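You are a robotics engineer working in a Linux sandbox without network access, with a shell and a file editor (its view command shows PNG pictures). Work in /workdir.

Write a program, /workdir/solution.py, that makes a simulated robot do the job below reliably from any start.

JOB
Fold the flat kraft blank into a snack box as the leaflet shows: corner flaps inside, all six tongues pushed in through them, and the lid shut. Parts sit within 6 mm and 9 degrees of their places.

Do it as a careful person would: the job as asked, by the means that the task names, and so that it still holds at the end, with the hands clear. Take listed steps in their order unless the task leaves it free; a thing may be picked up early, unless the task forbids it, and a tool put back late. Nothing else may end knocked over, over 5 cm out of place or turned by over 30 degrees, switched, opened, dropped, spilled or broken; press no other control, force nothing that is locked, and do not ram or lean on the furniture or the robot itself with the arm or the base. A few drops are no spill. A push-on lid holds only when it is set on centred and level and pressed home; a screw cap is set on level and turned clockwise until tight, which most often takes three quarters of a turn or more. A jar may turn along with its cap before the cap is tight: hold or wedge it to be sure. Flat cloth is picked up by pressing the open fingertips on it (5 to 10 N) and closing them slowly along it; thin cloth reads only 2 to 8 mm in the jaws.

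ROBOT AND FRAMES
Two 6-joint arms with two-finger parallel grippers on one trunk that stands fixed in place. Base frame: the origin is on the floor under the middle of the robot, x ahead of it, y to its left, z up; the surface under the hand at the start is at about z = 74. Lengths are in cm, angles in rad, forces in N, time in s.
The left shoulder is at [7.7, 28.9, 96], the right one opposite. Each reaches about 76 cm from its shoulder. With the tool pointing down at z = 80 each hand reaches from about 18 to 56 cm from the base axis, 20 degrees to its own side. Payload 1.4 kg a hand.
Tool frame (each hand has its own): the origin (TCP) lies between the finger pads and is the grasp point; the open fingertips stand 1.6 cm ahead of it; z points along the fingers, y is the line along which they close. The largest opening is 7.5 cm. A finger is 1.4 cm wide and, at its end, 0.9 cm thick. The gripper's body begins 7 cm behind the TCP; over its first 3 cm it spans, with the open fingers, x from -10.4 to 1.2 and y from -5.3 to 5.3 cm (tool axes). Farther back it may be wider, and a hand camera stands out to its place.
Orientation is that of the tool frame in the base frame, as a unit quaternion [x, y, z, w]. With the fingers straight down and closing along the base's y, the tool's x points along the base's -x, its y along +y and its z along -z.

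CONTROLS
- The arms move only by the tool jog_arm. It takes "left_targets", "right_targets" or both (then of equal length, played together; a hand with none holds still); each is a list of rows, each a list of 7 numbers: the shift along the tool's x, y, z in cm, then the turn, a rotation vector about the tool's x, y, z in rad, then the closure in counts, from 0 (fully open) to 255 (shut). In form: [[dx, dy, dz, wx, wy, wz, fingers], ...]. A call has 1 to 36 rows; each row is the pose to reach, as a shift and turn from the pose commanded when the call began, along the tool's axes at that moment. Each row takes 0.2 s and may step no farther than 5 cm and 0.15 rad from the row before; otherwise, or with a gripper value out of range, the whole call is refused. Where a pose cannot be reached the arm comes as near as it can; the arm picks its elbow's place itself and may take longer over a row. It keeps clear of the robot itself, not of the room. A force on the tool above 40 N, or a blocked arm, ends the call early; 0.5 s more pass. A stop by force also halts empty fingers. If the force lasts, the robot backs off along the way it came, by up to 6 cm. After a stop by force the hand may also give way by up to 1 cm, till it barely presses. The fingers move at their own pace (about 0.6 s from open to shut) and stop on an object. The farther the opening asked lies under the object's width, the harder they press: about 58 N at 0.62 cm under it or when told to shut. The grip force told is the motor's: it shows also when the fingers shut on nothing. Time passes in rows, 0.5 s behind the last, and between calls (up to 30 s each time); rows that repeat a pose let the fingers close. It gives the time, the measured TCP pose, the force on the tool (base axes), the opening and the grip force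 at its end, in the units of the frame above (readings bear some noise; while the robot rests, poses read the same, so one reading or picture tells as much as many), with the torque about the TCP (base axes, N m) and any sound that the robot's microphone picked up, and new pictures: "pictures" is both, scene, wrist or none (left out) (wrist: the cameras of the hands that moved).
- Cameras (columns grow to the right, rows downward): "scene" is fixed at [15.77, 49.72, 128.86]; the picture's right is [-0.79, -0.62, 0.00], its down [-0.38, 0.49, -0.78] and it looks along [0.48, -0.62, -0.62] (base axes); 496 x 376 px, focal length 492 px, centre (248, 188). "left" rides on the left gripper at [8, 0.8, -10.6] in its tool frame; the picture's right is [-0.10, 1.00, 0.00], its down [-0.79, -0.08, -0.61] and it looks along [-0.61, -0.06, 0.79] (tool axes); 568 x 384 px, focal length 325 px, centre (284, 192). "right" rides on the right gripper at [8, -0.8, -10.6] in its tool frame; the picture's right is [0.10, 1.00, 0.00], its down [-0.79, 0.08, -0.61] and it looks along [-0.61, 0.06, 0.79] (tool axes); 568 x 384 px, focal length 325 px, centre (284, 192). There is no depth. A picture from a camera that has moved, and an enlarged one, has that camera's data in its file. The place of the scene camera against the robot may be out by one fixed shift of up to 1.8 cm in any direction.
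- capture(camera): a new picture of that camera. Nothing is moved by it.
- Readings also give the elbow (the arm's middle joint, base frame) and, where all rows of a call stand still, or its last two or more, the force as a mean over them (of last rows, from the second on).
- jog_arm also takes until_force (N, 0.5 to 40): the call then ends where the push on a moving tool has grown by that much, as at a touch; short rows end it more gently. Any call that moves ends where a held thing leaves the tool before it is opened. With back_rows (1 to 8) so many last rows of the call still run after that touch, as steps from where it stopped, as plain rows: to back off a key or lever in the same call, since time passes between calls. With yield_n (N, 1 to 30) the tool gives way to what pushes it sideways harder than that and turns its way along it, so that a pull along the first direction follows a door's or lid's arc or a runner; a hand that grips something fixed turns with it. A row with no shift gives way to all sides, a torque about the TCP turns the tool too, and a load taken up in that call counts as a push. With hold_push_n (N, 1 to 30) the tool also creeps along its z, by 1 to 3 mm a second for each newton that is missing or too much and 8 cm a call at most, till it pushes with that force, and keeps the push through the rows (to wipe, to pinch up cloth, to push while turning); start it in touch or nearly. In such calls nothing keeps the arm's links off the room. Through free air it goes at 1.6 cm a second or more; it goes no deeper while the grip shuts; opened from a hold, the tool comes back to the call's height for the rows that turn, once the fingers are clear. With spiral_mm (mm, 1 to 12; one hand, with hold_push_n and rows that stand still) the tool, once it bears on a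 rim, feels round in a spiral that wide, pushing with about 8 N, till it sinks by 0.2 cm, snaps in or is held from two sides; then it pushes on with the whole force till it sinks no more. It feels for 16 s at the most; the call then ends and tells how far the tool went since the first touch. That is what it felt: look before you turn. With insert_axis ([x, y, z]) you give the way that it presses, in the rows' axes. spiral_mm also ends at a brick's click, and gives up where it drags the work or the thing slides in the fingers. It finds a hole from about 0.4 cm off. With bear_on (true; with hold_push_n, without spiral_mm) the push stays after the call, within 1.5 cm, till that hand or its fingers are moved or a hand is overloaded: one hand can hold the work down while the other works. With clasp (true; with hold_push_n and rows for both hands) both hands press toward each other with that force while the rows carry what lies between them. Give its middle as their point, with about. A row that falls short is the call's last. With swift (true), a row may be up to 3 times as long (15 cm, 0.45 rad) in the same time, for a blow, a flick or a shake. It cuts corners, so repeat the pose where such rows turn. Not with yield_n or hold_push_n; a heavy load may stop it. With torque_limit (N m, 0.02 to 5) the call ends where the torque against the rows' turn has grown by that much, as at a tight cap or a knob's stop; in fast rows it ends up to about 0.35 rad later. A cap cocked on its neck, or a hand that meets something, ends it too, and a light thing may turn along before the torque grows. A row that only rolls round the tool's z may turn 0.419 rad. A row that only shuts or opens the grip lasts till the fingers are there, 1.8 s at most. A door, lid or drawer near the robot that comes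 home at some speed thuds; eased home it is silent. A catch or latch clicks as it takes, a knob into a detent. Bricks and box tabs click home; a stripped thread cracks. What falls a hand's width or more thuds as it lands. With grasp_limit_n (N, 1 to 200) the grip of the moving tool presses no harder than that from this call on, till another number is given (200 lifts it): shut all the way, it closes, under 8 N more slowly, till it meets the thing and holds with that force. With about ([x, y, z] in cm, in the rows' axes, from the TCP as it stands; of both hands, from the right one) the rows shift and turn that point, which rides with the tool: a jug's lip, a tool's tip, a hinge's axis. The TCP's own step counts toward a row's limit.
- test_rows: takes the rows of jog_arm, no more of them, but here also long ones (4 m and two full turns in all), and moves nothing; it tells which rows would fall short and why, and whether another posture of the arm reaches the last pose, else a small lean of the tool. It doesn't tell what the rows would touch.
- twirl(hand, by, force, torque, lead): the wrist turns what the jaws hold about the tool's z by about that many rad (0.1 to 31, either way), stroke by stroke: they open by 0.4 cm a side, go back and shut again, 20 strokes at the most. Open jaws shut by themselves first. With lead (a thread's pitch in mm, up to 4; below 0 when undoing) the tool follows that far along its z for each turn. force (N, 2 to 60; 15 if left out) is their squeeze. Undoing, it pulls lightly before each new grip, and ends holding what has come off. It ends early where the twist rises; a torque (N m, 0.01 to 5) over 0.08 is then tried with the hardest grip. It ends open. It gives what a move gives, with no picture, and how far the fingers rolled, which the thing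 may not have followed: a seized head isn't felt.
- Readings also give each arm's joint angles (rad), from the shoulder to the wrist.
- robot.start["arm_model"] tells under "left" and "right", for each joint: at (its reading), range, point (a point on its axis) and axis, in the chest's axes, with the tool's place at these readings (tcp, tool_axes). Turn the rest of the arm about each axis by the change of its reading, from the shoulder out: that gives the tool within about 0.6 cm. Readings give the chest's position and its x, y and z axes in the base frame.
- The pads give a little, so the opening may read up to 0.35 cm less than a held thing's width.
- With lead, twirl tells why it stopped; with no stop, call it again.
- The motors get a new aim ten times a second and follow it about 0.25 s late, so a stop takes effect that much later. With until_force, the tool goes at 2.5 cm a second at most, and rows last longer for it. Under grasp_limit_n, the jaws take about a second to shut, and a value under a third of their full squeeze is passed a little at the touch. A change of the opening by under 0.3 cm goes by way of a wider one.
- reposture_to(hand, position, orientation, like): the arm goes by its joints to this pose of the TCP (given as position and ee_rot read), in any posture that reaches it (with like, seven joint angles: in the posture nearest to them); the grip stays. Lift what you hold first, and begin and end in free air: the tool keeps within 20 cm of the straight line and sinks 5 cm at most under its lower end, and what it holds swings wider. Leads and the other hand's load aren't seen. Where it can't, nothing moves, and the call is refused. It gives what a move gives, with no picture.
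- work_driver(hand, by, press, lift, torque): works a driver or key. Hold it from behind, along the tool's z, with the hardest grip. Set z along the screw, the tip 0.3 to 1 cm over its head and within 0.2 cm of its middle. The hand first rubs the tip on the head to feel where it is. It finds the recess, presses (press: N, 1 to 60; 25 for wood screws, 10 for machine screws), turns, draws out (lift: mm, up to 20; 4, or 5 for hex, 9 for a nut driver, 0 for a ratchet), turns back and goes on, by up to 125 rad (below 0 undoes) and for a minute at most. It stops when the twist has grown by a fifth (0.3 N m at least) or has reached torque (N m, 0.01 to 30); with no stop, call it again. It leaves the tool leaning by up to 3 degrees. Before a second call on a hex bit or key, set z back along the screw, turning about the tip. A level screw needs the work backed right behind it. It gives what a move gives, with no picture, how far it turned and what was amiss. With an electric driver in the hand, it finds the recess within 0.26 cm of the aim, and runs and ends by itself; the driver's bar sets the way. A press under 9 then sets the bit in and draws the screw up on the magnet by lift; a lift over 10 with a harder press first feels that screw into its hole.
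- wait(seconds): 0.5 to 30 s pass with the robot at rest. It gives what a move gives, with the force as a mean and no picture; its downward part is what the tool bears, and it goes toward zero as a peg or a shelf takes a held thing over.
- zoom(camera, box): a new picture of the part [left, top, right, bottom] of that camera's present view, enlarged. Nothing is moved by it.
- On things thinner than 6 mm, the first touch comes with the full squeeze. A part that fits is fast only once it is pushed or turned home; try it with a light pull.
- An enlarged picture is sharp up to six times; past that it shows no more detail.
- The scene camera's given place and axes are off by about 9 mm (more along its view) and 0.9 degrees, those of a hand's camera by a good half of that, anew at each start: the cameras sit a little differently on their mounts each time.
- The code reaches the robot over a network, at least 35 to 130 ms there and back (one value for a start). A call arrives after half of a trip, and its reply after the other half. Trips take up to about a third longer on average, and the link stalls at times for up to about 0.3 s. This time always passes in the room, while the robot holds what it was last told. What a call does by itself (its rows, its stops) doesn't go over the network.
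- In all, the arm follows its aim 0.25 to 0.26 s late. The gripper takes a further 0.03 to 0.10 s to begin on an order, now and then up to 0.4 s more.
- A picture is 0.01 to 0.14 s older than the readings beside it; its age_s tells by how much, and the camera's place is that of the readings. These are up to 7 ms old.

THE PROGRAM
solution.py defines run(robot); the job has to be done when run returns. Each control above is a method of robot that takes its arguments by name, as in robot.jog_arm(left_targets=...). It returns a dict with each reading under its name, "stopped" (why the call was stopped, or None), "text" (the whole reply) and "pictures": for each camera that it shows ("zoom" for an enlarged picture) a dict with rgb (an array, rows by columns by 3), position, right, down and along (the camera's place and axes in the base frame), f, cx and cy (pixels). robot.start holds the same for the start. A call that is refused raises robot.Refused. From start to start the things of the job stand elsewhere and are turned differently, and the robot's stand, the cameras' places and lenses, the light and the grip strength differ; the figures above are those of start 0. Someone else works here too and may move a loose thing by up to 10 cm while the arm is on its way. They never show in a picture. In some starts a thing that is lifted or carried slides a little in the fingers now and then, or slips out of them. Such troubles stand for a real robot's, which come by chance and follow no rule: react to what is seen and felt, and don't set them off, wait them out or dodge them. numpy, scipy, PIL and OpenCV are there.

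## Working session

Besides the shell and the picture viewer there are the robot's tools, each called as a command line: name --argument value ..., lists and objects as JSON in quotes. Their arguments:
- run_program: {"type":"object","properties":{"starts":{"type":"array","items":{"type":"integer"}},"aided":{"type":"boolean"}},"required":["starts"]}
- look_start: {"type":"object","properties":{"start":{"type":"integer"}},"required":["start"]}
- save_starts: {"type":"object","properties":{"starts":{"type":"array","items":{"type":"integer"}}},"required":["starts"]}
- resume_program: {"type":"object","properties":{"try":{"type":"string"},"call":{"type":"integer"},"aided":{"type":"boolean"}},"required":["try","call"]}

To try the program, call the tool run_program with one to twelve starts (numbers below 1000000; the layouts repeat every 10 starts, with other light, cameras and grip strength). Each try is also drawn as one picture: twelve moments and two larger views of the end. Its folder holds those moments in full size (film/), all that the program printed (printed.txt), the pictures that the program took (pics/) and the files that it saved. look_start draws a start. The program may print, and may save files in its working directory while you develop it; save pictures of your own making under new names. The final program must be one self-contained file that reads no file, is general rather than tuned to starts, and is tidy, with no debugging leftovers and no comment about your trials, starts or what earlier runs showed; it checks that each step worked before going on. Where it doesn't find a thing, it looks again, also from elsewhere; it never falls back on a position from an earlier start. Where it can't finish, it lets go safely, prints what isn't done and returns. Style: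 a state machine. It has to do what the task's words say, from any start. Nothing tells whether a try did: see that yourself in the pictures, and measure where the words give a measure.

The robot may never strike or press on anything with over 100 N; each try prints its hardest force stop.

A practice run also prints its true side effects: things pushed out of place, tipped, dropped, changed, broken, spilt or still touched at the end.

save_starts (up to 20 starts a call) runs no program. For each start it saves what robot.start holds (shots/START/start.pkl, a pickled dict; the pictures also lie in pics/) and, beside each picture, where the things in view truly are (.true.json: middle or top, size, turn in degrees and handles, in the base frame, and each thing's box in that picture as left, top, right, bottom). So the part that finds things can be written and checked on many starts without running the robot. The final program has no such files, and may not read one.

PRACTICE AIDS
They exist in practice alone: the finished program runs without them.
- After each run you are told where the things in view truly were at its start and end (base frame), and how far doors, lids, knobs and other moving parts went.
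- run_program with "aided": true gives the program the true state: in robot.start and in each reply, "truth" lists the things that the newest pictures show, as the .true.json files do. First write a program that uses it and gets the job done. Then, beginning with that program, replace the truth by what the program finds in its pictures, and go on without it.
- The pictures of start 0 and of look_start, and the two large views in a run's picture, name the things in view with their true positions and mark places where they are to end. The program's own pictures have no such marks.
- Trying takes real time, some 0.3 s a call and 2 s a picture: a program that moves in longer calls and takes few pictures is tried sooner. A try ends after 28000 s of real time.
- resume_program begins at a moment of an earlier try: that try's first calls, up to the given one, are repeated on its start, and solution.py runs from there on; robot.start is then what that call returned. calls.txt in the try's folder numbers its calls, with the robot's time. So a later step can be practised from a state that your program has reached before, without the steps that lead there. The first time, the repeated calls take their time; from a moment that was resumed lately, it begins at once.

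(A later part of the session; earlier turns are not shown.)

```bash
cd /workdir; ls; wc -l src/*.py; cat src/e_motion.py
```

```text
dev
frozen
pics
runs
shots
solution.py
src
start0
    89 src/a_geom.py
   104 src/b_arm.py
   149 src/c_card.py
   257 src/d_vision.py
    90 src/devhook.py
   180 src/e_motion.py
   103 src/f_calib.py
   225 src/g_plan.py
   542 src/h_work.py
   391 src/i_job.py
  2130 total
from d_vision import *  # DEV

# ---------------------------------------------------------------- moving

SHUT, OPEN, WIDEST = 0.0, 7.5, 7.5
FRICTION = vec(2, 5.5, 3.5, 4.5, 3.5, 3.3) / 1000  # How far each joint trails its command, in rad.
STIFFNESS = vec(80, 80, 80, 10, 10, 10) * 100  # Of each joint, in N cm a rad.
LEVERS = vec(40, 35, 30, 22, 18, 9)  # About how far the hand moves with each joint, in cm a rad.
MOST_LEAD = 8.5  # An arm that trails its command by much more than this, in cm, counts as blocked.


class Trouble(Exception):
    """A step did not go as planned."""


class Hand:
    """One arm: its model, what it was last told and what it last read."""

    def __init__(self, name, reply):
        self.name, self.model = name, ArmModel(1 if name == "left" else -1)
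        self.read(reply)
        self.resync()
        self.gap = OPEN

    def read(self, reply):
        self.reading = Pose(reply[self.name + "_position"],
                            Rotation.from_quat(reply[self.name + "_ee_rot"]).as_matrix())
        q = np.delete(vec(*reply[self.name + "_joint angles"]), 2)
        pose, points, axes = self.model.forward(q)
        tcp = pose.backed(TIP).p
        slopes = np.cross(axes, tcp - points).T
        self.q = q + slopes.T @ np.linalg.solve(slopes @ slopes.T + 100 * np.eye(3), self.reading.p - tcp)
        self.opening, self.force = reply[self.name + "_opening"], vec(*reply[self.name + "_force"])

    def resync(self):
        self.sent, self.goal, self.trim = self.reading, self.q, np.zeros(6)
        self.push = self.pushing = np.zeros(3)

    @property
    def pose(self):
        return self.model.true_pose(self.q)

    @property
    def target(self):
        return self.model.true_pose(self.goal)

    def joints_for(self, pose):
        q = self.model.joints_for(pose)
        if q is None:
            raise Trouble(f"the {self.name} hand cannot reach {pose.p.round(1)}")
        return q

    def row(self, q, gap):
        """Take the next aim, led by what friction holds back. Gives the TCP's pose and the closure."""
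        moving = np.clip(np.abs(q - self.goal) / FRICTION, 0, 1)
        self.trim = self.trim + moving * (np.sign(q - self.goal) * FRICTION - self.trim)
        self.goal, self.gap = q, gap
        self.pushing = self.pushing + np.clip(self.push - self.pushing, -1.5, 1.5)
        lead = self.levers(q) @ self.pushing / STIFFNESS
        lead = self.trim + lead * MOST_LEAD / max(np.abs(lead) @ LEVERS, MOST_LEAD)
        return self.model.forward(q + lead)[0].backed(TIP), 255 * (1 - gap / WIDEST)

    def levers(self, q):
        pose, points, axes = self.model.forward(q)
        return np.cross(axes, pose.p - points)

    def line(self, poses, step=1.0, gap=None):
        """Joint angles and openings along straight lines through the poses."""
        track, last = [], self.target
        for pose in poses:
            shift, angle = last.gap(pose)
            count = max(1, int(np.ceil(max(shift / step, angle / min(0.11, 0.1 * step)))))
            track += [self.joints_for(last.toward(pose, (k + 1) / count)) for k in range(count)]
            last = pose
        return [(q, self.gap if gap is None else gap) for q in track]

    def swing(self, joints, gap=None):
        """Joint angles and openings along straight lines in joint space. The opening changes half way."""
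        whole, start = [], self.goal
        for end in joints:
            count = 1
            while True:
                track = [start + (end - start) * k / count for k in range(count + 1)]
                poses = [self.model.forward(q)[0] for q in track]
                worst = max(max(shift / 3.2, angle / 0.125) for shift, angle in map(Pose.gap, poses, poses[1:]))
                if worst <= 1:
                    break
                count = max(count + 1, int(count * worst))
            whole, start = whole + track[1:] + [end], end
        return [(q, self.gap if gap is None or 2 * k + 1 < len(whole) else gap) for k, q in enumerate(whole)]


class Rig:
    """The robot with its two hands and three cameras."""

    def __init__(self, robot):
        self.robot = robot
        self.left, self.right = self.hands = Hand("left", robot.start), Hand("right", robot.start)
        for hand in self.hands:
            picture = robot.start["pictures"][hand.name]
            hand.model.mount = hand.reading.backed(-TIP).inv() @ stated_pose(picture)
            hand.lens = vec(picture["f"], picture["cx"], picture["cy"])

    def other(self, hand):
        return self.right if hand is self.left else self.left

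    def call(self, control, **arguments):
        try:
            reply = getattr(self.robot, control)(**arguments)
        except self.robot.Refused as refusal:
            for hand in self.hands:
                hand.resync()
            raise Trouble(f"a call was refused: {refusal}") from refusal
        if "left_position" in reply:
            for hand in self.hands:
                hand.read(reply)
        return reply

    def play(self, tracks, rest=0, **options):
        """Run the hands along their tracks together. A shorter track waits at its end."""
        count = max(map(len, tracks.values())) + rest
        for first in range(0, count, 36):
            targets = {}
            for hand, track in tracks.items():
                back, rows = hand.sent.inv(), []
                for k in range(first, min(first + 36, count)):
                    hand.sent, closure = hand.row(*track[min(k, len(track) - 1)])
                    shift = back @ hand.sent
                    rows.append([*map(float, shift.p), *map(float, rotvec(shift.R)), int(round(closure))])
                targets[hand.name + "_targets"] = rows
            reply = self.call("jog_arm", **targets, **options)
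            if reply["stopped"] or "out of reach" in reply["text"]:
                for hand in tracks:
                    hand.resync()
                raise Trouble(f"a move ended early: {reply['stopped'] or reply['text']}")
        return reply

    def move(self, hand, *poses, step=1.0, gap=None, rest=0):
        return self.play({hand: hand.line(poses, step, gap)}, rest)

    def grip(self, hand, gap, **options):
        return self.play({hand: [(hand.goal, gap)]}, 1, **options)

    def press(self, hand, force):
        """Let a hand that touches something push on it with this force from now on."""
        hand.push = np.array(force, float)
        self.play({hand: [(hand.goal, hand.gap)]}, int(np.abs(hand.push - hand.pushing).max() / 1.5))

    def settle(self, hand, within=0.08, tries=3):
        """Lead the command until the hand has come to its goal."""
        for _ in range(tries):
            if np.linalg.norm(hand.target.p - hand.pose.p) < within:
                break
            hand.trim = np.clip(hand.trim + 0.9 * (hand.goal - hand.q), -0.03, 0.03)
            self.play({hand: [(hand.goal, hand.gap)]})

    def picture(self, camera, box=None):
        if box is None:
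            return self.call("capture", camera=camera)["pictures"][camera]
        return self.call("zoom", camera=camera, box=[int(edge) for edge in box])["pictures"]["zoom"]

    def view(self, hand, box=None):
        """What a hand's camera shows, once the arm has come to rest."""
        for _ in range(4):
            before = hand.q
            self.call("wait", seconds=0.5)
            if np.abs(hand.q - before).max() < 0.002:
                break
        return View(self.picture(hand.name, box), hand.model.camera(hand.q))

    def scene(self):
        picture = self.picture("scene")
        return View(picture, stated_pose(picture))

    def close_up(self, hand, point, radius):
        """An enlarged view of what lies within a radius of a point."""
        seen = hand.model.camera(hand.q).inv() @ point
        half = radius * hand.lens[0] / seen[2] * vec(1.48, 1)
        middle = np.clip(hand.lens[0] * seen[:2] / seen[2] + hand.lens[1:], half, 2 * hand.lens[1:] - half)
        return self.view(hand, np.r_[middle - half, middle + half])
```

```bash
cd /workdir; cat src/h_work.py
```

```text
from g_plan import *  # DEV

# ---------------------------------------------------------------- strokes

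MIRROR = np.diag([1.0, -1, 1])
ONE_FINGER = 2.5  # The opening at which one finger works alone.


def held(hand, heading, dip, roll):
    """Tool axes from the left hand's heading, dip and roll in degrees; the right hand's are their mirror image."""
    R = turn(Z, heading) @ turn(Y, dip - 90) @ DOWN @ turn(Z, roll)
    return R if hand.model.side > 0 else MIRROR @ R @ MIRROR


def grid(hand, headings, dips, rolls):
    return np.array([held(hand, heading, dip, roll) for heading in headings for dip in dips for roll in rolls])


def from_the_side(hand):
    """Tool axes with which to push toward the other hand, and how much each is disliked."""
    return grid(hand, range(-90, -29, 15), (15, 25, 35), range(-120, 121, 30)), lambda R: hand.model.side * R[:, 1, 2]


def lower_finger(R):
    return -np.sign(R[2, 1])


def on_panel(name, along, inset):
    """A point of a panel: so far along its crease from the middle, and so far in from its outer edge."""
    _, point, way, (x0, x1, y0, y1) = PARTS[name]
    length = (x1 - x0) * abs(way[0]) + (y1 - y0) * abs(way[1])
    return vec(*point) + (length - inset) * vec(*way) + along * np.abs(way[::-1])


def bearing(card, name, point, **options):
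    """The station at which the fingertips bear on the outside of a panel."""
    return Touch(card, card.at(name, point, -0.05), -card.frames[name].R[:, 2], without=(name,), **options)


def carry(card, name, point, **options):
    """The station at which the jaws lie on both sides of a panel. The stroke's axes are then the panel's own."""
    return Touch(card, card.at(name, point), ride=card.frames[name].R, without=(name,), **options)


def glide(start, goal, count, lead=1.8):
    """Poses of the card from start to goal, with the shift ahead of the turn."""
    return [Pose(start.toward(goal, min(1, lead * t)).p, start.toward(goal, t).R) for t in np.linspace(0, 1, count)]


def pinch_axes(name, slants):
    """Axes, in a panel's frame, of jaws that take its outer edge, at these slants in degrees."""
    way = vec(*PARTS[name][2], 0)
    return np.array([turn(Z, slant) @ aim(-way, y=side * Z) for slant in slants for side in (1, -1)])


def slip_under(card, name, along, finger, depth=0.6):
    """Stations at which one finger comes down beside a panel's outer edge and slides under it."""
    def station(inset, height, **options):
        x, y, _ = card.at(name, on_panel(name, along, inset))
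        return Touch(card, vec(x, y, TABLE + height), Z, ONE_FINGER, finger, **options)
    edge = card.at(name, on_panel(name, along, 0))[2] - TABLE
    low = max(0.08, edge - 1.3)
    return [station(-1.3, edge + 1.5), station(-1.3, low), station(depth, low, without=(name,))]


class Lift:
    """A stroke in which the side of the shut fingers bears on a panel's edge, lifts it and lays the panel over.

    The cards are the states that it goes through. The hand dips along the crease, and leans outward by so many
    degrees at the panel's slopes of 25, 90, 150 and 180. From the slope `upright` on, the fingertips bear on its face."""

    def __init__(self, hand, cards, name, along, dip, leans, upright=45, inset=0.8):
        first, side, edge = cards[0], hand.model.side, on_panel(name, along, 0)
        self.out = first.pose.R @ (*PARTS[name][2], 0)
        crease = np.cross(Z, self.out)
        ahead = crease * np.sign(crease @ (1, -side, 0))
        heading = np.c_[ahead, np.cross(Z, ahead), Z]

        def slope(card):
            way = card.frames[name].R @ (*PARTS[name][2], 0)
            return np.degrees(np.arctan2(way[2], way @ self.out)) if way[2] > -0.1 or way @ self.out > 0 else 180

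        def axes(card):
            return turn(crease, np.interp(slope(card), (25, 90, 150, 180), leans)) @ heading @ held(hand, 0, dip, 0)

        def on_edge(card, away=0.0, up=0.0):
            corner = (TIP_HALF, -np.sign(axes(card)[:, 1] @ self.out) * TIP_THICK / 2, 0)
            return Touch(card, card.at(name, edge) + away * self.out + (up - below) * Z, lead=corner,
                         ride=axes(card), without=(name,))

        def on_face(card):
            point = on_panel(name, along, np.interp(slope(card), (90, 120), (0.8, inset)))
            return bearing(card, name, point, ride=axes(card))

        below = np.clip(first.at(name, edge)[2] - TABLE - 0.03, 0, 0.8)
        self.on_table = below < 0.8
        self.above, self.beside, self.begun = on_edge(first, 1.0, 2.5), on_edge(first, 1.0), on_edge(first, 0, 0.7)
        self.met = on_edge(first)
        self.rise = [on_edge(card) for card in cards if 16 < slope(card) <= upright - 20]
        self.over = [on_face(card) for card in cards if slope(card) > upright]
        self.stations = [self.beside, on_edge(first, -1.5), self.over[0]] + self.rise[::-3] + self.over[::-3]


def tongue_jaws(hand, card, tongue, bend, slant):
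    """For jaws at `bend` degrees to a tongue's panel: their frame at its root (x along the fingers' way,
    z toward the finger that lies on the panel's edge), their axes, and how high that edge is in the frame."""
    panel, root, way, _ = PARTS[tongue]
    way = vec(*way, 0)
    frame = card.folded(**{tongue: bend}).frames[tongue] @ Pose((*root, 0), np.c_[way, np.cross(Z, way), Z])
    strip = np.abs(on_panel(panel, 0, 0)[0] - root[0])
    return frame, aim(X, y=-hand.model.side * Z) @ turn(Y, -slant), strip * np.sin(np.radians(bend))


def finger_corner(axes, slant, depth):
    """Where, in the frame of a tongue, a slanting finger's corner lies when it is so deep in and in the middle."""
    short, long = depth * np.tan(np.radians(slant)), depth / np.tan(np.radians(slant))
    return depth * X + (min(long, 2 * TIP_HALF / np.cos(np.radians(slant)) - short) - short) / 2 * np.cross(axes[:, 1], X)


def tongue_clamp(hand, card, tongue, bend, slant=25, depth=0.7, gap=None, back=0.0):
    """The station at which the jaws hold the strip between a tongue's root and the panel's edge."""
    frame, axes, edge = tongue_jaws(hand, card, tongue, bend, slant)
    return Touch(card, frame @ (finger_corner(axes, slant, depth) + edge / 2 * Z), gap=gap or edge + 0.1,
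                 lead=(TIP_HALF, 0, back), ride=frame.R @ axes, without=(PARTS[tongue][0],))


def tongue_poke(hand, card, tongue, angle, bend=69, slant=25, depth=0.5, back=0.0):
    """The station at which the lower finger of the open hand, at `bend` to the panel, holds a tongue at an angle."""
    frame, axes, _ = tongue_jaws(hand, card, tongue, bend, slant)
    point = tongue_jaws(hand, card, tongue, angle, slant)[0] @ finger_corner(axes, slant, depth)
    return Touch(card, point, gap=OPEN, lead=(TIP_HALF, hand.model.side * OPEN / 2, back), ride=frame.R @ axes,
                 without=(PARTS[tongue][0],))


def tongue_rule(hand, card, tongue, bend, reach, slant=25, gap=3.0):
    """The station at which one finger lies on the panel's edge like a rule and reaches so far over the tongue."""
    frame, axes, edge = tongue_jaws(hand, card, tongue, bend, slant)
    return Touch(card, frame @ (reach, 0, edge - 0.15 - gap / 2), gap=gap, lead=(0, 0, -0.5), ride=frame.R @ axes,
                 without=(PARTS[tongue][0],))


# ---------------------------------------------------------------- the hands at the card

class Work:
    """What the hands do at the card. With the lid toward the robot, the left hand has the card's right side."""

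    def __init__(self, rig, card, things):
        """The card is as it is believed to be, and `seen` as it last was seen. `worked` holds the creases that may
        have changed. `waver` grows with each trouble in a row, and lets other plans than the best have their turn."""
        self.rig, self.card, self.seen, self.things = rig, card, card, things
        self.worked, self.waver = set(), 0

    def best(self, costs, scale=0.4):
        return np.argmin(costs + scale * self.waver * RANDOM.uniform(size=len(costs)))

    def hand_at(self, name):
        return self.rig.left if name[-1] == "R" else self.rig.right

    def room(self, hand, beside=None):
        """What the hand has to keep clear of, with the other hand where it is, or at some stations."""
        other = self.rig.other(hand)
        places = [(other.goal, other.gap)] if beside is None else [(other.joints_for(p), gap) for p, gap in beside]
        return Room(hand, self.things, other, places)

    def alone(self, hand):
        return [(self.parked(self.rig.other(hand)), SHUT)]

    def choose(self, hand, touches, choices, liking=lambda R: 0, beside=None, free=False):
        """The best of some tool axes for a stroke. Where they are free and room is short, others near them are tried."""
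        room = self.room(hand, beside)
        cost, worst = stroke_cost(room, touches, choices, liking)
        for spread in (0.1, 0.05) if free and worst[np.argmin(cost)] > 0 else ():
            choices = np.array([rot(RANDOM.normal(0, spread * (k > 0), 3)) @ R
                                for R in choices[np.argsort(cost)[:4]] for k in range(20)])
            cost, worst = stroke_cost(room, touches, choices, liking)
        best = self.best(cost)
        DEV.say("choose", hand, touches[0].ride @ choices[best], cost[best], worst[best])  # DEV
        if not np.isfinite(cost[best]):
            raise Trouble(f"the {hand.name} hand has no way to reach the card")
        return choices[best]

    def pick(self, hand, strokes, beside=None):
        """The best of some strokes, each given with its stations and a cost of its own."""
        room = self.room(hand, beside)
        costs = [stroke_cost(room, stations)[0][0] + cost for _, stations, cost in strokes]
        if not np.isfinite(min(costs)):
            raise Trouble(f"the {hand.name} hand has no way to reach the card")
        DEV.say("pick", hand, strokes[np.argmin(costs)][1][0].ride, min(costs), stroke_cost(room, strokes[np.argmin(costs)][1])[1][0])  # DEV
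        return strokes[self.best(costs)][0]

    def go(self, hand, pose, gap=SHUT):
        end = hand.joints_for(pose)
        if np.abs(end - hand.goal).max() > 1e-3 or gap != hand.gap:
            way = find_way(self.room(hand), hand.goal, end, max(gap, hand.gap), self.card)
            if way is None:
                raise Trouble(f"the {hand.name} hand finds no free way")
            self.rig.play({hand: hand.swing(way, gap)})

    def follow(self, hand, touches, axes=np.eye(3), step=1.0, rest=0):
        """Run through the stations, and take the card to be as at the last."""
        self.rig.move(hand, *[touch.pose(axes) for touch in touches], step=step, rest=rest)
        self.card = touches[-1].card

    def parked(self, hand):
        return Pose((33, 24 * hand.model.side, 90), held(hand, -20, 75, 0))

    def overlook(self, hand):
        return Pose((41, 10 * hand.model.side, 95), held(hand, -60, 80, 0))

    def stand_aside(self, hand):
        self.go(hand, Pose((28, 36 * hand.model.side, 97), DOWN))

    def park(self, hand):
        self.go(hand, self.parked(hand))

    def withdraw(self, hand, distance=3.0):
        """Draw a hand back along its fingers, or, where the arm does not allow that, as nearly so as it can."""
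        hand.push, back = np.zeros(3), -hand.target.R[:, 2]
        ways = [unit(back + share * aside) for share in (0, 0.4, 0.8, 1.6) for aside in (Z, X, -X)]
        ends = [hand.target.shifted(distance * way) for way in ways]
        self.rig.move(hand, next((end for end in ends if hand.model.joints_for(end) is not None), ends[0]), step=0.7)

    def pin(self, hand, cards, name, point, beside, force=12, choices=None, leaving=(), waiting=None):
        """Press on a panel that lies on the table, so that it stays there while the other hand works beside.

        That hand first goes to where it is waiting. A wrist that stands over the fingertips presses hardest."""
        touches = [Touch(card, card.at(name, point, 0.03), Z) for card in cards]
        if choices is None:
            choices = grid(hand, range(-90, 1, 15), (35, 45, 55, 65, 75), range(-120, 121, 30))
        axes = self.choose(hand, touches + list(leaving), choices,
                           lambda R: 0.04 * np.linalg.norm(R[:, :2] @ WRIST_IN_HAND, axis=1), beside, free=True)
        if waiting:
            self.park(hand)
        self.go(self.rig.other(hand), *waiting or self.alone(hand)[0])
        self.go(hand, touches[0].pose(axes).shifted(3 * Z))
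        self.follow(hand, touches[:1], axes, step=0.7)
        self.rig.press(hand, -force * Z)
        return axes

    def unpin(self, hand):
        self.rig.press(hand, 0 * Z)
        self.rig.move(hand, hand.target.backed(1.5).shifted(2 * Z))

    def look_at(self, hand, point):
        nominal = held(hand, -65, 78, 0)
        touch = Touch(self.card, point, lead=hand.model.camera_in_hand() @ (0, -6, 28))
        axes = self.choose(hand, [touch], grid(hand, range(-95, -15, 15), (62, 70, 78, 86), (-15, 0, 15)),
                           lambda R: 2 * (3 - (R * nominal).sum((1, 2))))
        self.go(hand, touch.pose(axes))

    def look_from(self, hand, eye, point):
        camera = hand.model.camera_in_hand()
        touch, way = Touch(self.card, eye, lead=camera.p), unit(point - eye)
        axes = self.choose(hand, [touch], grid(hand, range(-90, 91, 15), range(66, 99, 8), range(-60, 61, 20)),
                           lambda R: 6 * np.linalg.norm(way @ R @ camera.R - unit((0, -0.3, 1)), axis=1))
        self.go(hand, touch.pose(axes))

    def vantages(self, hand, count):
        """Poses over the blank whose views tell most about the arm's model, the first from high above."""
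        model, random, room = hand.model, np.random.default_rng(1), self.room(hand)
        eye, middle, found = model.camera_in_hand(), self.card.at("back", (0, 6)), []
        for _ in range(1500):
            R = held(hand, *random.uniform((-90, 30, -120), (20, 90, 120)))
            lead = eye @ (random.uniform(20, 30) * vec(0, -0.25, 1))
            pose = Pose(middle + random.uniform(-4, 4, 3) * (1, 1, 0) - R @ lead, R)
            q = model.joints_for(pose, 0.2) if (R @ eye.R)[2, 2] < -0.5 and pose.p[2] > TABLE + 6 else None
            if q is not None and q[2] > 0.6 and room.shortfall(q[None], pose.p[None], R[None], SHUT, np.zeros((0, 3)))[0] < -3.5:
                found.append((pose, q, model.camera_slopes(q) * CAL_SPREAD * np.repeat((10, 300), 3)[:, None]))
        known, chosen = np.eye(len(CAL_MEAN)), []
        while found and len(chosen) < count:
            gains = [np.linalg.slogdet(known + slopes.T @ slopes)[1] for _, _, slopes in found]
            chosen.append(found.pop(np.argmax(gains)))
            known += chosen[-1][2].T @ chosen[-1][2]
        poses, q = [self.overlook(hand)], hand.goal
        while chosen:
            pose, q, _ = chosen.pop(np.argmin([np.abs(item[1] - q) @ LEVERS for item in chosen]))
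            poses.append(pose)
        return poses

    def survey(self, focus, doubtful=()):
< truncated lines 281-290 >
...  fit = recognise(self.card, views, doubtful, self.worked)
        if fit.share() < 0.85:
            fit = max(fit, recognise(self.seen, views, doubtful, self.worked), key=Fit.merit)
        DEV.fitted(self, fit)  # DEV
        if fit.share() < 0.75:
            raise Trouble("the card is not to be seen")
        self.card = self.seen = fit.card

    def sight(self, hand, free=()):
        """The card as this hand sees it from where it is, which takes out what its arm's model misses there."""
        view = self.rig.view(hand)
        if DEV.fake: return self.card  # DEV
        believed = view.pose
        view.align(self.card, 40)

        def refine(guess):
            return Fit(guess, [view], STILL, dict.fromkeys(free, 4), (0.5, 0.5, 0.5, 2, 2, 2))

        fit = mend(refine(self.card), refine, free)
        error = fit.views[0].pose @ believed.inv()
        DEV.sighted(self, hand, fit, error, free)  # DEV
        if min(fit.share(), fit.share(free or NAMES)) < 0.7 or np.linalg.norm(error @ hand.pose.p - hand.pose.p) > 1.2:
            raise Trouble("the card is not where it was")
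        return fit.card.moved(error.inv() @ fit.card.pose)

    def plan_lift(self, hand, cards, name, alongs=(0,), leans=(30, 45)):
        lifts = [(Lift(hand, cards, name, along, dip, (-5, lean, lean, 0)), -0.01 * lean - 0.005 * dip)
                 for along in alongs for dip in (50, 55, 60, 70, 80) for lean in leans]
        return self.pick(hand, [(lift, lift.stations, cost) for lift, cost in lifts], self.alone(hand))

    def catch(self, hand, lift, force):
        """Bring the fingers against the panel's edge and begin to lift it. Gives how far off they met it."""
        rig = self.rig
        for down in (3, 4, 5, 4, 5) if lift.on_table else (0,):
            self.go(hand, lift.above.pose())
            rig.move(hand, lift.beside.pose(), step=0.6)
            rig.press(hand, -down * Z)
            rig.move(hand, lift.met.pose(), step=0.4)
            rig.press(hand, -down * Z - (force + 0.35 * down) * lift.out)
            offset = hand.pose.p - hand.target.p
            DEV.note("edge", down, offset @ lift.out, offset[2])  # DEV
            if not lift.on_table:
                return np.zeros(3)
            if offset @ lift.out > -1:
                offset = np.clip(offset @ lift.out, -0.5, 0.3) * lift.out + np.clip(offset[2], -0.5, 0.5) * Z
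                hand.push = 0.6 * Z - force * lift.out
                rig.move(hand, lift.begun.pose().shifted(offset), step=0.3)
                DEV.note("begun", (hand.pose.p - hand.target.p) @ lift.out, (hand.pose.p - hand.target.p)[2])  # DEV
                if (hand.pose.p - hand.target.p) @ lift.out > -1:
                    return offset
            rig.press(hand, 0 * Z)
            rig.move(hand, hand.target.shifted(2.5 * Z))
        raise Trouble("the fingers do not catch the card's edge")

    def lift(self, hand, lift, force=3.0):
        """Make a lifting stroke, up to where the fingertips come to bear on the panel's face."""
        offset = self.catch(hand, lift, force)
        hand.push = -0.8 * force * lift.out
        self.rig.move(hand, *[touch.pose().shifted(offset) for touch in lift.rise], lift.over[0].pose(), step=0.4)
        DEV.note("risen", (hand.pose.p - hand.target.p) @ lift.out, (hand.pose.p - hand.target.p)[2])  # DEV
        hand.push = 0 * Z

    def fold(self, name, last, pin_at, flatten=None, beside=()):
        """Lay a side panel or a flap over to the last angle, so that it springs back to stand about upright."""
        hand = self.hand_at(name)
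        other, before = self.rig.other(hand), self.card
        flat = before.folded(**{flatten: 0}) if flatten else before
        cards = [flat.folded(**{name: angle}) for angle in np.linspace(flat.angles[name], last, 17)]
        lift = self.plan_lift(hand, cards, name)
        self.pin(other, [flat, cards[-1]], PARTS[name][0], pin_at,
                 [(touch.pose(), touch.gap) for touch in lift.stations + list(beside)])
        self.lift(hand, lift)
        self.follow(hand, lift.over[1:], step=0.8, rest=1)
        self.rig.settle(hand)
        DEV.truth("over", name); DEV.shot(self)  # DEV
        self.rig.call("wait", seconds=4)
        rest = 0.83 * last - 38
        self.follow(hand, [touch for touch in lift.over[::-1] if touch.card.angles[name] > rest - 15])
        self.card = before.folded(**{name: rest})
        if flatten:
            self.card = self.card.folded(**{flatten: min(before.angles[flatten], 9)})
        self.withdraw(hand)

    def crease(self, tongue, rule):
        """Bend an upright side wall's tongue in too far with the jaws, and smooth it back to its proper angle."""
        rig, hand, wall, before = self.rig, self.hand_at(tongue), PARTS[tongue][0], self.card
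        entry = np.clip(before.angles[wall] - 34, 28, 42)
        self.go(hand, tongue_clamp(hand, before, tongue, entry, gap=ONE_FINGER, back=2.5).pose(), ONE_FINGER)
        rig.settle(hand)
        seen = self.sight(hand, [wall])
        pushed, upright = seen.folded(**{wall: 93}), seen.folded(**{wall: 79})
        self.follow(hand, [tongue_clamp(hand, seen, tongue, entry)], step=0.4, rest=1)
        rig.settle(hand)
        DEV.truth("entered", wall, tongue, hand=hand)  # DEV
        rig.grip(hand, SHUT, grasp_limit_n=4)
        DEV.truth("gripped", wall, tongue, hand=hand)  # DEV
        self.follow(hand, [tongue_clamp(hand, pushed, tongue, 57)], step=0.3, rest=8)
        DEV.truth("swept", wall, tongue, hand=hand)  # DEV
        self.follow(hand, [tongue_clamp(hand, upright, tongue, 42)], step=0.3)
        DEV.truth("back", wall, tongue, hand=hand)  # DEV
        rig.move(hand, tongue_rule(hand, upright, tongue, 42, -0.3).pose(), step=0.5, gap=3.0, rest=2)
        DEV.truth("opened", wall, tongue, hand=hand)  # DEV
        self.follow(hand, [tongue_rule(hand, upright, tongue, rule, reach) for reach in (-0.3, 1.7)], step=0.4, rest=5)
        DEV.truth("ruled", wall, tongue, hand=hand)  # DEV
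        rig.grip(hand, 5.0)
        self.withdraw(hand, 4.5)
        DEV.truth("left", wall, tongue, hand=hand)  # DEV
        self.card = before.folded(**{tongue: 65, wall: 76})

    def poke(self, tongue, force=3.5):
        """Push a skirt's tongue in through the flap behind it, while the other hand holds the lip."""
        rig, hand, skirt, before = self.rig, self.hand_at(tongue), PARTS[tongue][0], self.card
        holder, inward = rig.other(hand), -hand.model.side * Y
        self.go(hand, tongue_poke(hand, before.folded(**{skirt: 90}), tongue, 0, back=2.5).pose(), OPEN)
        rig.settle(hand)
        seen = self.sight(hand, [skirt])
        upright = seen.folded(**{skirt: 90})
        first = tongue_poke(hand, seen, tongue, 0).point - tongue_poke(hand, upright, tongue, 0).point
        rig.move(hand, tongue_poke(hand, upright, tongue, 0).pose().shifted(first - 0.3 * inward), step=0.4, rest=1)
        rig.settle(hand)
        rig.press(holder, -12 * Z)
        for angle in (0, 20, 40, 55, 69):
            touch = tongue_poke(hand, upright, tongue, angle)
            share = min(1, 0.4 + angle / 30)
            hand.push = force * share * (max(0.5, np.cos(np.radians(angle))) * inward + np.sin(np.radians(angle)) * Z)
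            holder.push = -12 * Z - 0.7 * (hand.push @ inward) * inward
            rig.play({hand: hand.line([touch.pose()], 0.1), holder: [(holder.goal, SHUT)]}, 2)
            DEV.note("poke", angle, hand.pose.p - hand.target.p, holder.pose.p - holder.target.p)  # DEV
        DEV.truth("poked", "lip", skirt, tongue, "lidflap" + skirt[-1], hand=hand); DEV.shot(self)  # DEV
        rig.call("wait", seconds=2)
        hand.push, holder.push = 0 * Z, -5 * Z
        rig.play({hand: hand.line([tongue_poke(hand, upright, tongue, 45).pose()], 0.1), holder: [(holder.goal, SHUT)]}, 3)
        self.withdraw(hand)
        self.card = before.folded(**{tongue: 38})

    def gauge(self, tongue):
        """Measure a tongue from across the card, after a survey: a wall's from where the hand is, a skirt's from above."""
        hand, panel = self.rig.other(self.hand_at(tongue)), PARTS[tongue][0]
        point, options = self.card.at(tongue, TONGUES[tongue].mean(0)), {}
        if panel.startswith("skirt"):
            self.park(hand)
            hand = self.hand_at(tongue)
            self.look_from(hand, point + (-3, -6 * hand.model.side, 22), point)
            options = dict(free=(panel, "lidflap" + panel[-1], "lip"), most=75)
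        view = self.rig.close_up(hand, point, 2.5)
        if DEV.fake: return  # DEV
        DEV.store(self, view, "zoom_" + tongue)  # DEV
        self.card = self.seen = self.card.folded(**{tongue: gauge_tongue(self.card, tongue, view, **options) - 1.5})
        DEV.gauged(self, tongue)  # DEV

    def pinch_stroke(self, hand, cards, name, along=0.0, depth=1.0, gap=ONE_FINGER, beside=None, slants=range(-45, 46, 15)):
        stations = [carry(card, name, on_panel(name, along, depth), gap=gap) for card in cards]
        return stations, self.choose(hand, stations, pinch_axes(name, slants), beside=beside)

    def pinch(self, hand, stations, axes, force=8):
        """Take a panel's outer edge between the jaws and carry it through these stations."""
        self.go(hand, stations[0].pose(axes).backed(3.2), stations[0].gap)
        self.follow(hand, stations[:1], axes, 0.6)
        self.rig.grip(hand, SHUT, grasp_limit_n=force)
        self.follow(hand, stations[1:] or stations, axes, 0.8, 1)

    def let_go(self, hand):
        self.rig.grip(hand, ONE_FINGER)
        self.withdraw(hand)

    def lean_out(self, name, rest):
        """Bend an upright panel back, so that it stays at a smaller angle."""
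        hand, before = self.hand_at(name), self.card
        cards = [before.folded(**{name: angle}) for angle in np.linspace(before.angles[name], rest - 13, 5)]
        self.pinch(hand, *self.pinch_stroke(hand, cards, name))
        DEV.truth("leant", name)  # DEV
        self.rig.call("wait", seconds=2)
        self.let_go(hand)
        self.card = before.folded(**{name: rest})

    def squeeze(self, force):
        """Let the hands push toward each other."""
        for hand in self.rig.hands:
            hand.push = -force * hand.model.side * Y
        self.rig.play({hand: [(hand.goal, hand.gap)] for hand in self.rig.hands}, 4)

    def clasp(self, poses, force=3.0):
        """Take the box between both hands, by its side walls, and carry it through these poses."""
        rig, shut, ways = self.rig, self.card.folded(wallL=90, wallR=90), {}
        for side in SIDES:
            hand, wall = self.hand_at(side), "wall" + side
            stations = [bearing(shut.moved(pose), wall, on_panel(wall, 1.3, 1.3), ride=pose.R @ poses[0].R.T)
                        for pose in poses]
            axes = self.choose(hand, stations[::4], *from_the_side(hand), self.alone(hand))
            ways[hand] = [touch.pose(axes) for touch in stations]
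        for hand in rig.hands:
            self.park(hand)
        for hand in rig.hands:
            self.go(hand, ways[hand][0].shifted(3 * hand.model.side * Y))
        rig.play({hand: hand.line(ways[hand][:1], 0.3) for hand in rig.hands})
        DEV.truth("clasp", "floor", "front", "wallL", "wallR", "frontflapL", "frontflapR", "backflapL", "backflapR")  # DEV
        self.squeeze(force)
        DEV.truth("squeezed", "floor", "front", "wallL", "wallR", "frontflapL", "frontflapR", "backflapL", "backflapR"); DEV.shot(self)  # DEV
        rig.play({hand: [(hand.joints_for(pose), SHUT) for pose in ways[hand]] for hand in rig.hands}, 1)
        self.card = shut.moved(poses[-1])
        self.squeeze(0)
        rig.play({hand: hand.line([hand.target.shifted(3 * hand.model.side * Y)], 0.4) for hand in rig.hands})

    def plan_drag(self, goal):
        """The grip that slides the open card farthest toward a pose. A panel that lies low is first lifted from below."""
        rig, card, plans = self.rig, self.card, []
        for hand, name, along in ((rig.right, "wallL", 0), (rig.left, "wallR", 0), (rig.right, "front", -4),
                                  (rig.right, "front", 0), (rig.right, "front", 4)):
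            room, point = self.room(hand, self.alone(hand)), on_panel(name, along, 1.0)
            low = card.angles[name] < 35
            raised = card.folded(**{name: 50}) if low else card
            if low and card.at(name, on_panel(name, along, 0))[2] < TABLE + 1:
                continue
            stations = [carry(raised.moved(pose), name, point, gap=ONE_FINGER) for pose in glide(card.pose, goal, 19)]
            choices = pinch_axes(name, (-30, -15, 0, 15, 30))
            costs = np.maximum.accumulate([stroke_cost(room, [touch], choices)[0] for touch in stations[::2]])
            for k, axes in enumerate(choices):
                count, lying = np.sum(costs[:, k] < 1), stations[0].ride @ axes
                if count > 1:
                    under = slip_under(card, name, along, lower_finger(lying)) if low else []
                    cost = costs[count - 1, k] - count + 0.3 * abs(k // 2 - 2)
                    cost += stroke_cost(room, under, lying[None])[0][0] if low else 0
                    plans.append((cost, hand, name, point, axes, under, stations[:2 * count - 1]))
        if not any(np.isfinite(plan[0]) for plan in plans):
            raise Trouble("no hand can take hold of the card")
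        DEV.note("drag", *[f"{p[1].name} {p[2]} {len(p[6])} {p[0]:.1f}" for p in sorted(plans, key=lambda plan: plan[0])[:1]])  # DEV
        return plans[self.best([plan[0] for plan in plans], 2)][1:]

    def drag(self, goal):
        """Take the open card by a panel and slide it toward a pose, as far as one grip goes."""
        rig, card = self.rig, self.card
        hand, name, point, axes, under, stations = self.plan_drag(goal)
        other, lying = rig.other(hand), stations[0].ride @ axes
        if under:
            self.pin(other, [card], "floor", (-0.2 * point[0], 3),
                     [(under[1].pose(lying), ONE_FINGER), (stations[0].pose(axes), ONE_FINGER)], 8,
                     waiting=(under[0].pose(lying), ONE_FINGER))
            self.follow(hand, under[1:2], lying, rest=1)
            rig.settle(hand)
            self.follow(hand, under[2:] + [bearing(card.folded(**{name: angle}), name, point, gap=ONE_FINGER,
                                                   finger=lower_finger(lying)) for angle in (22, 30, 38)], lying, 0.6)
            self.follow(hand, stations[:1], axes, 0.6, 1)
            rig.grip(hand, SHUT, grasp_limit_n=25)
            self.unpin(other)
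            self.park(other)
        else:
            self.park(other)
            self.pinch(hand, stations[:1], axes, 25)
        self.follow(hand, stations[1:], axes, 1.5, 1)
        DEV.shot(self)  # DEV
        self.let_go(hand)
        self.card = card.folded(**{name: 25 if under else card.angles[name]}).moved(self.card.pose)
        return name
```

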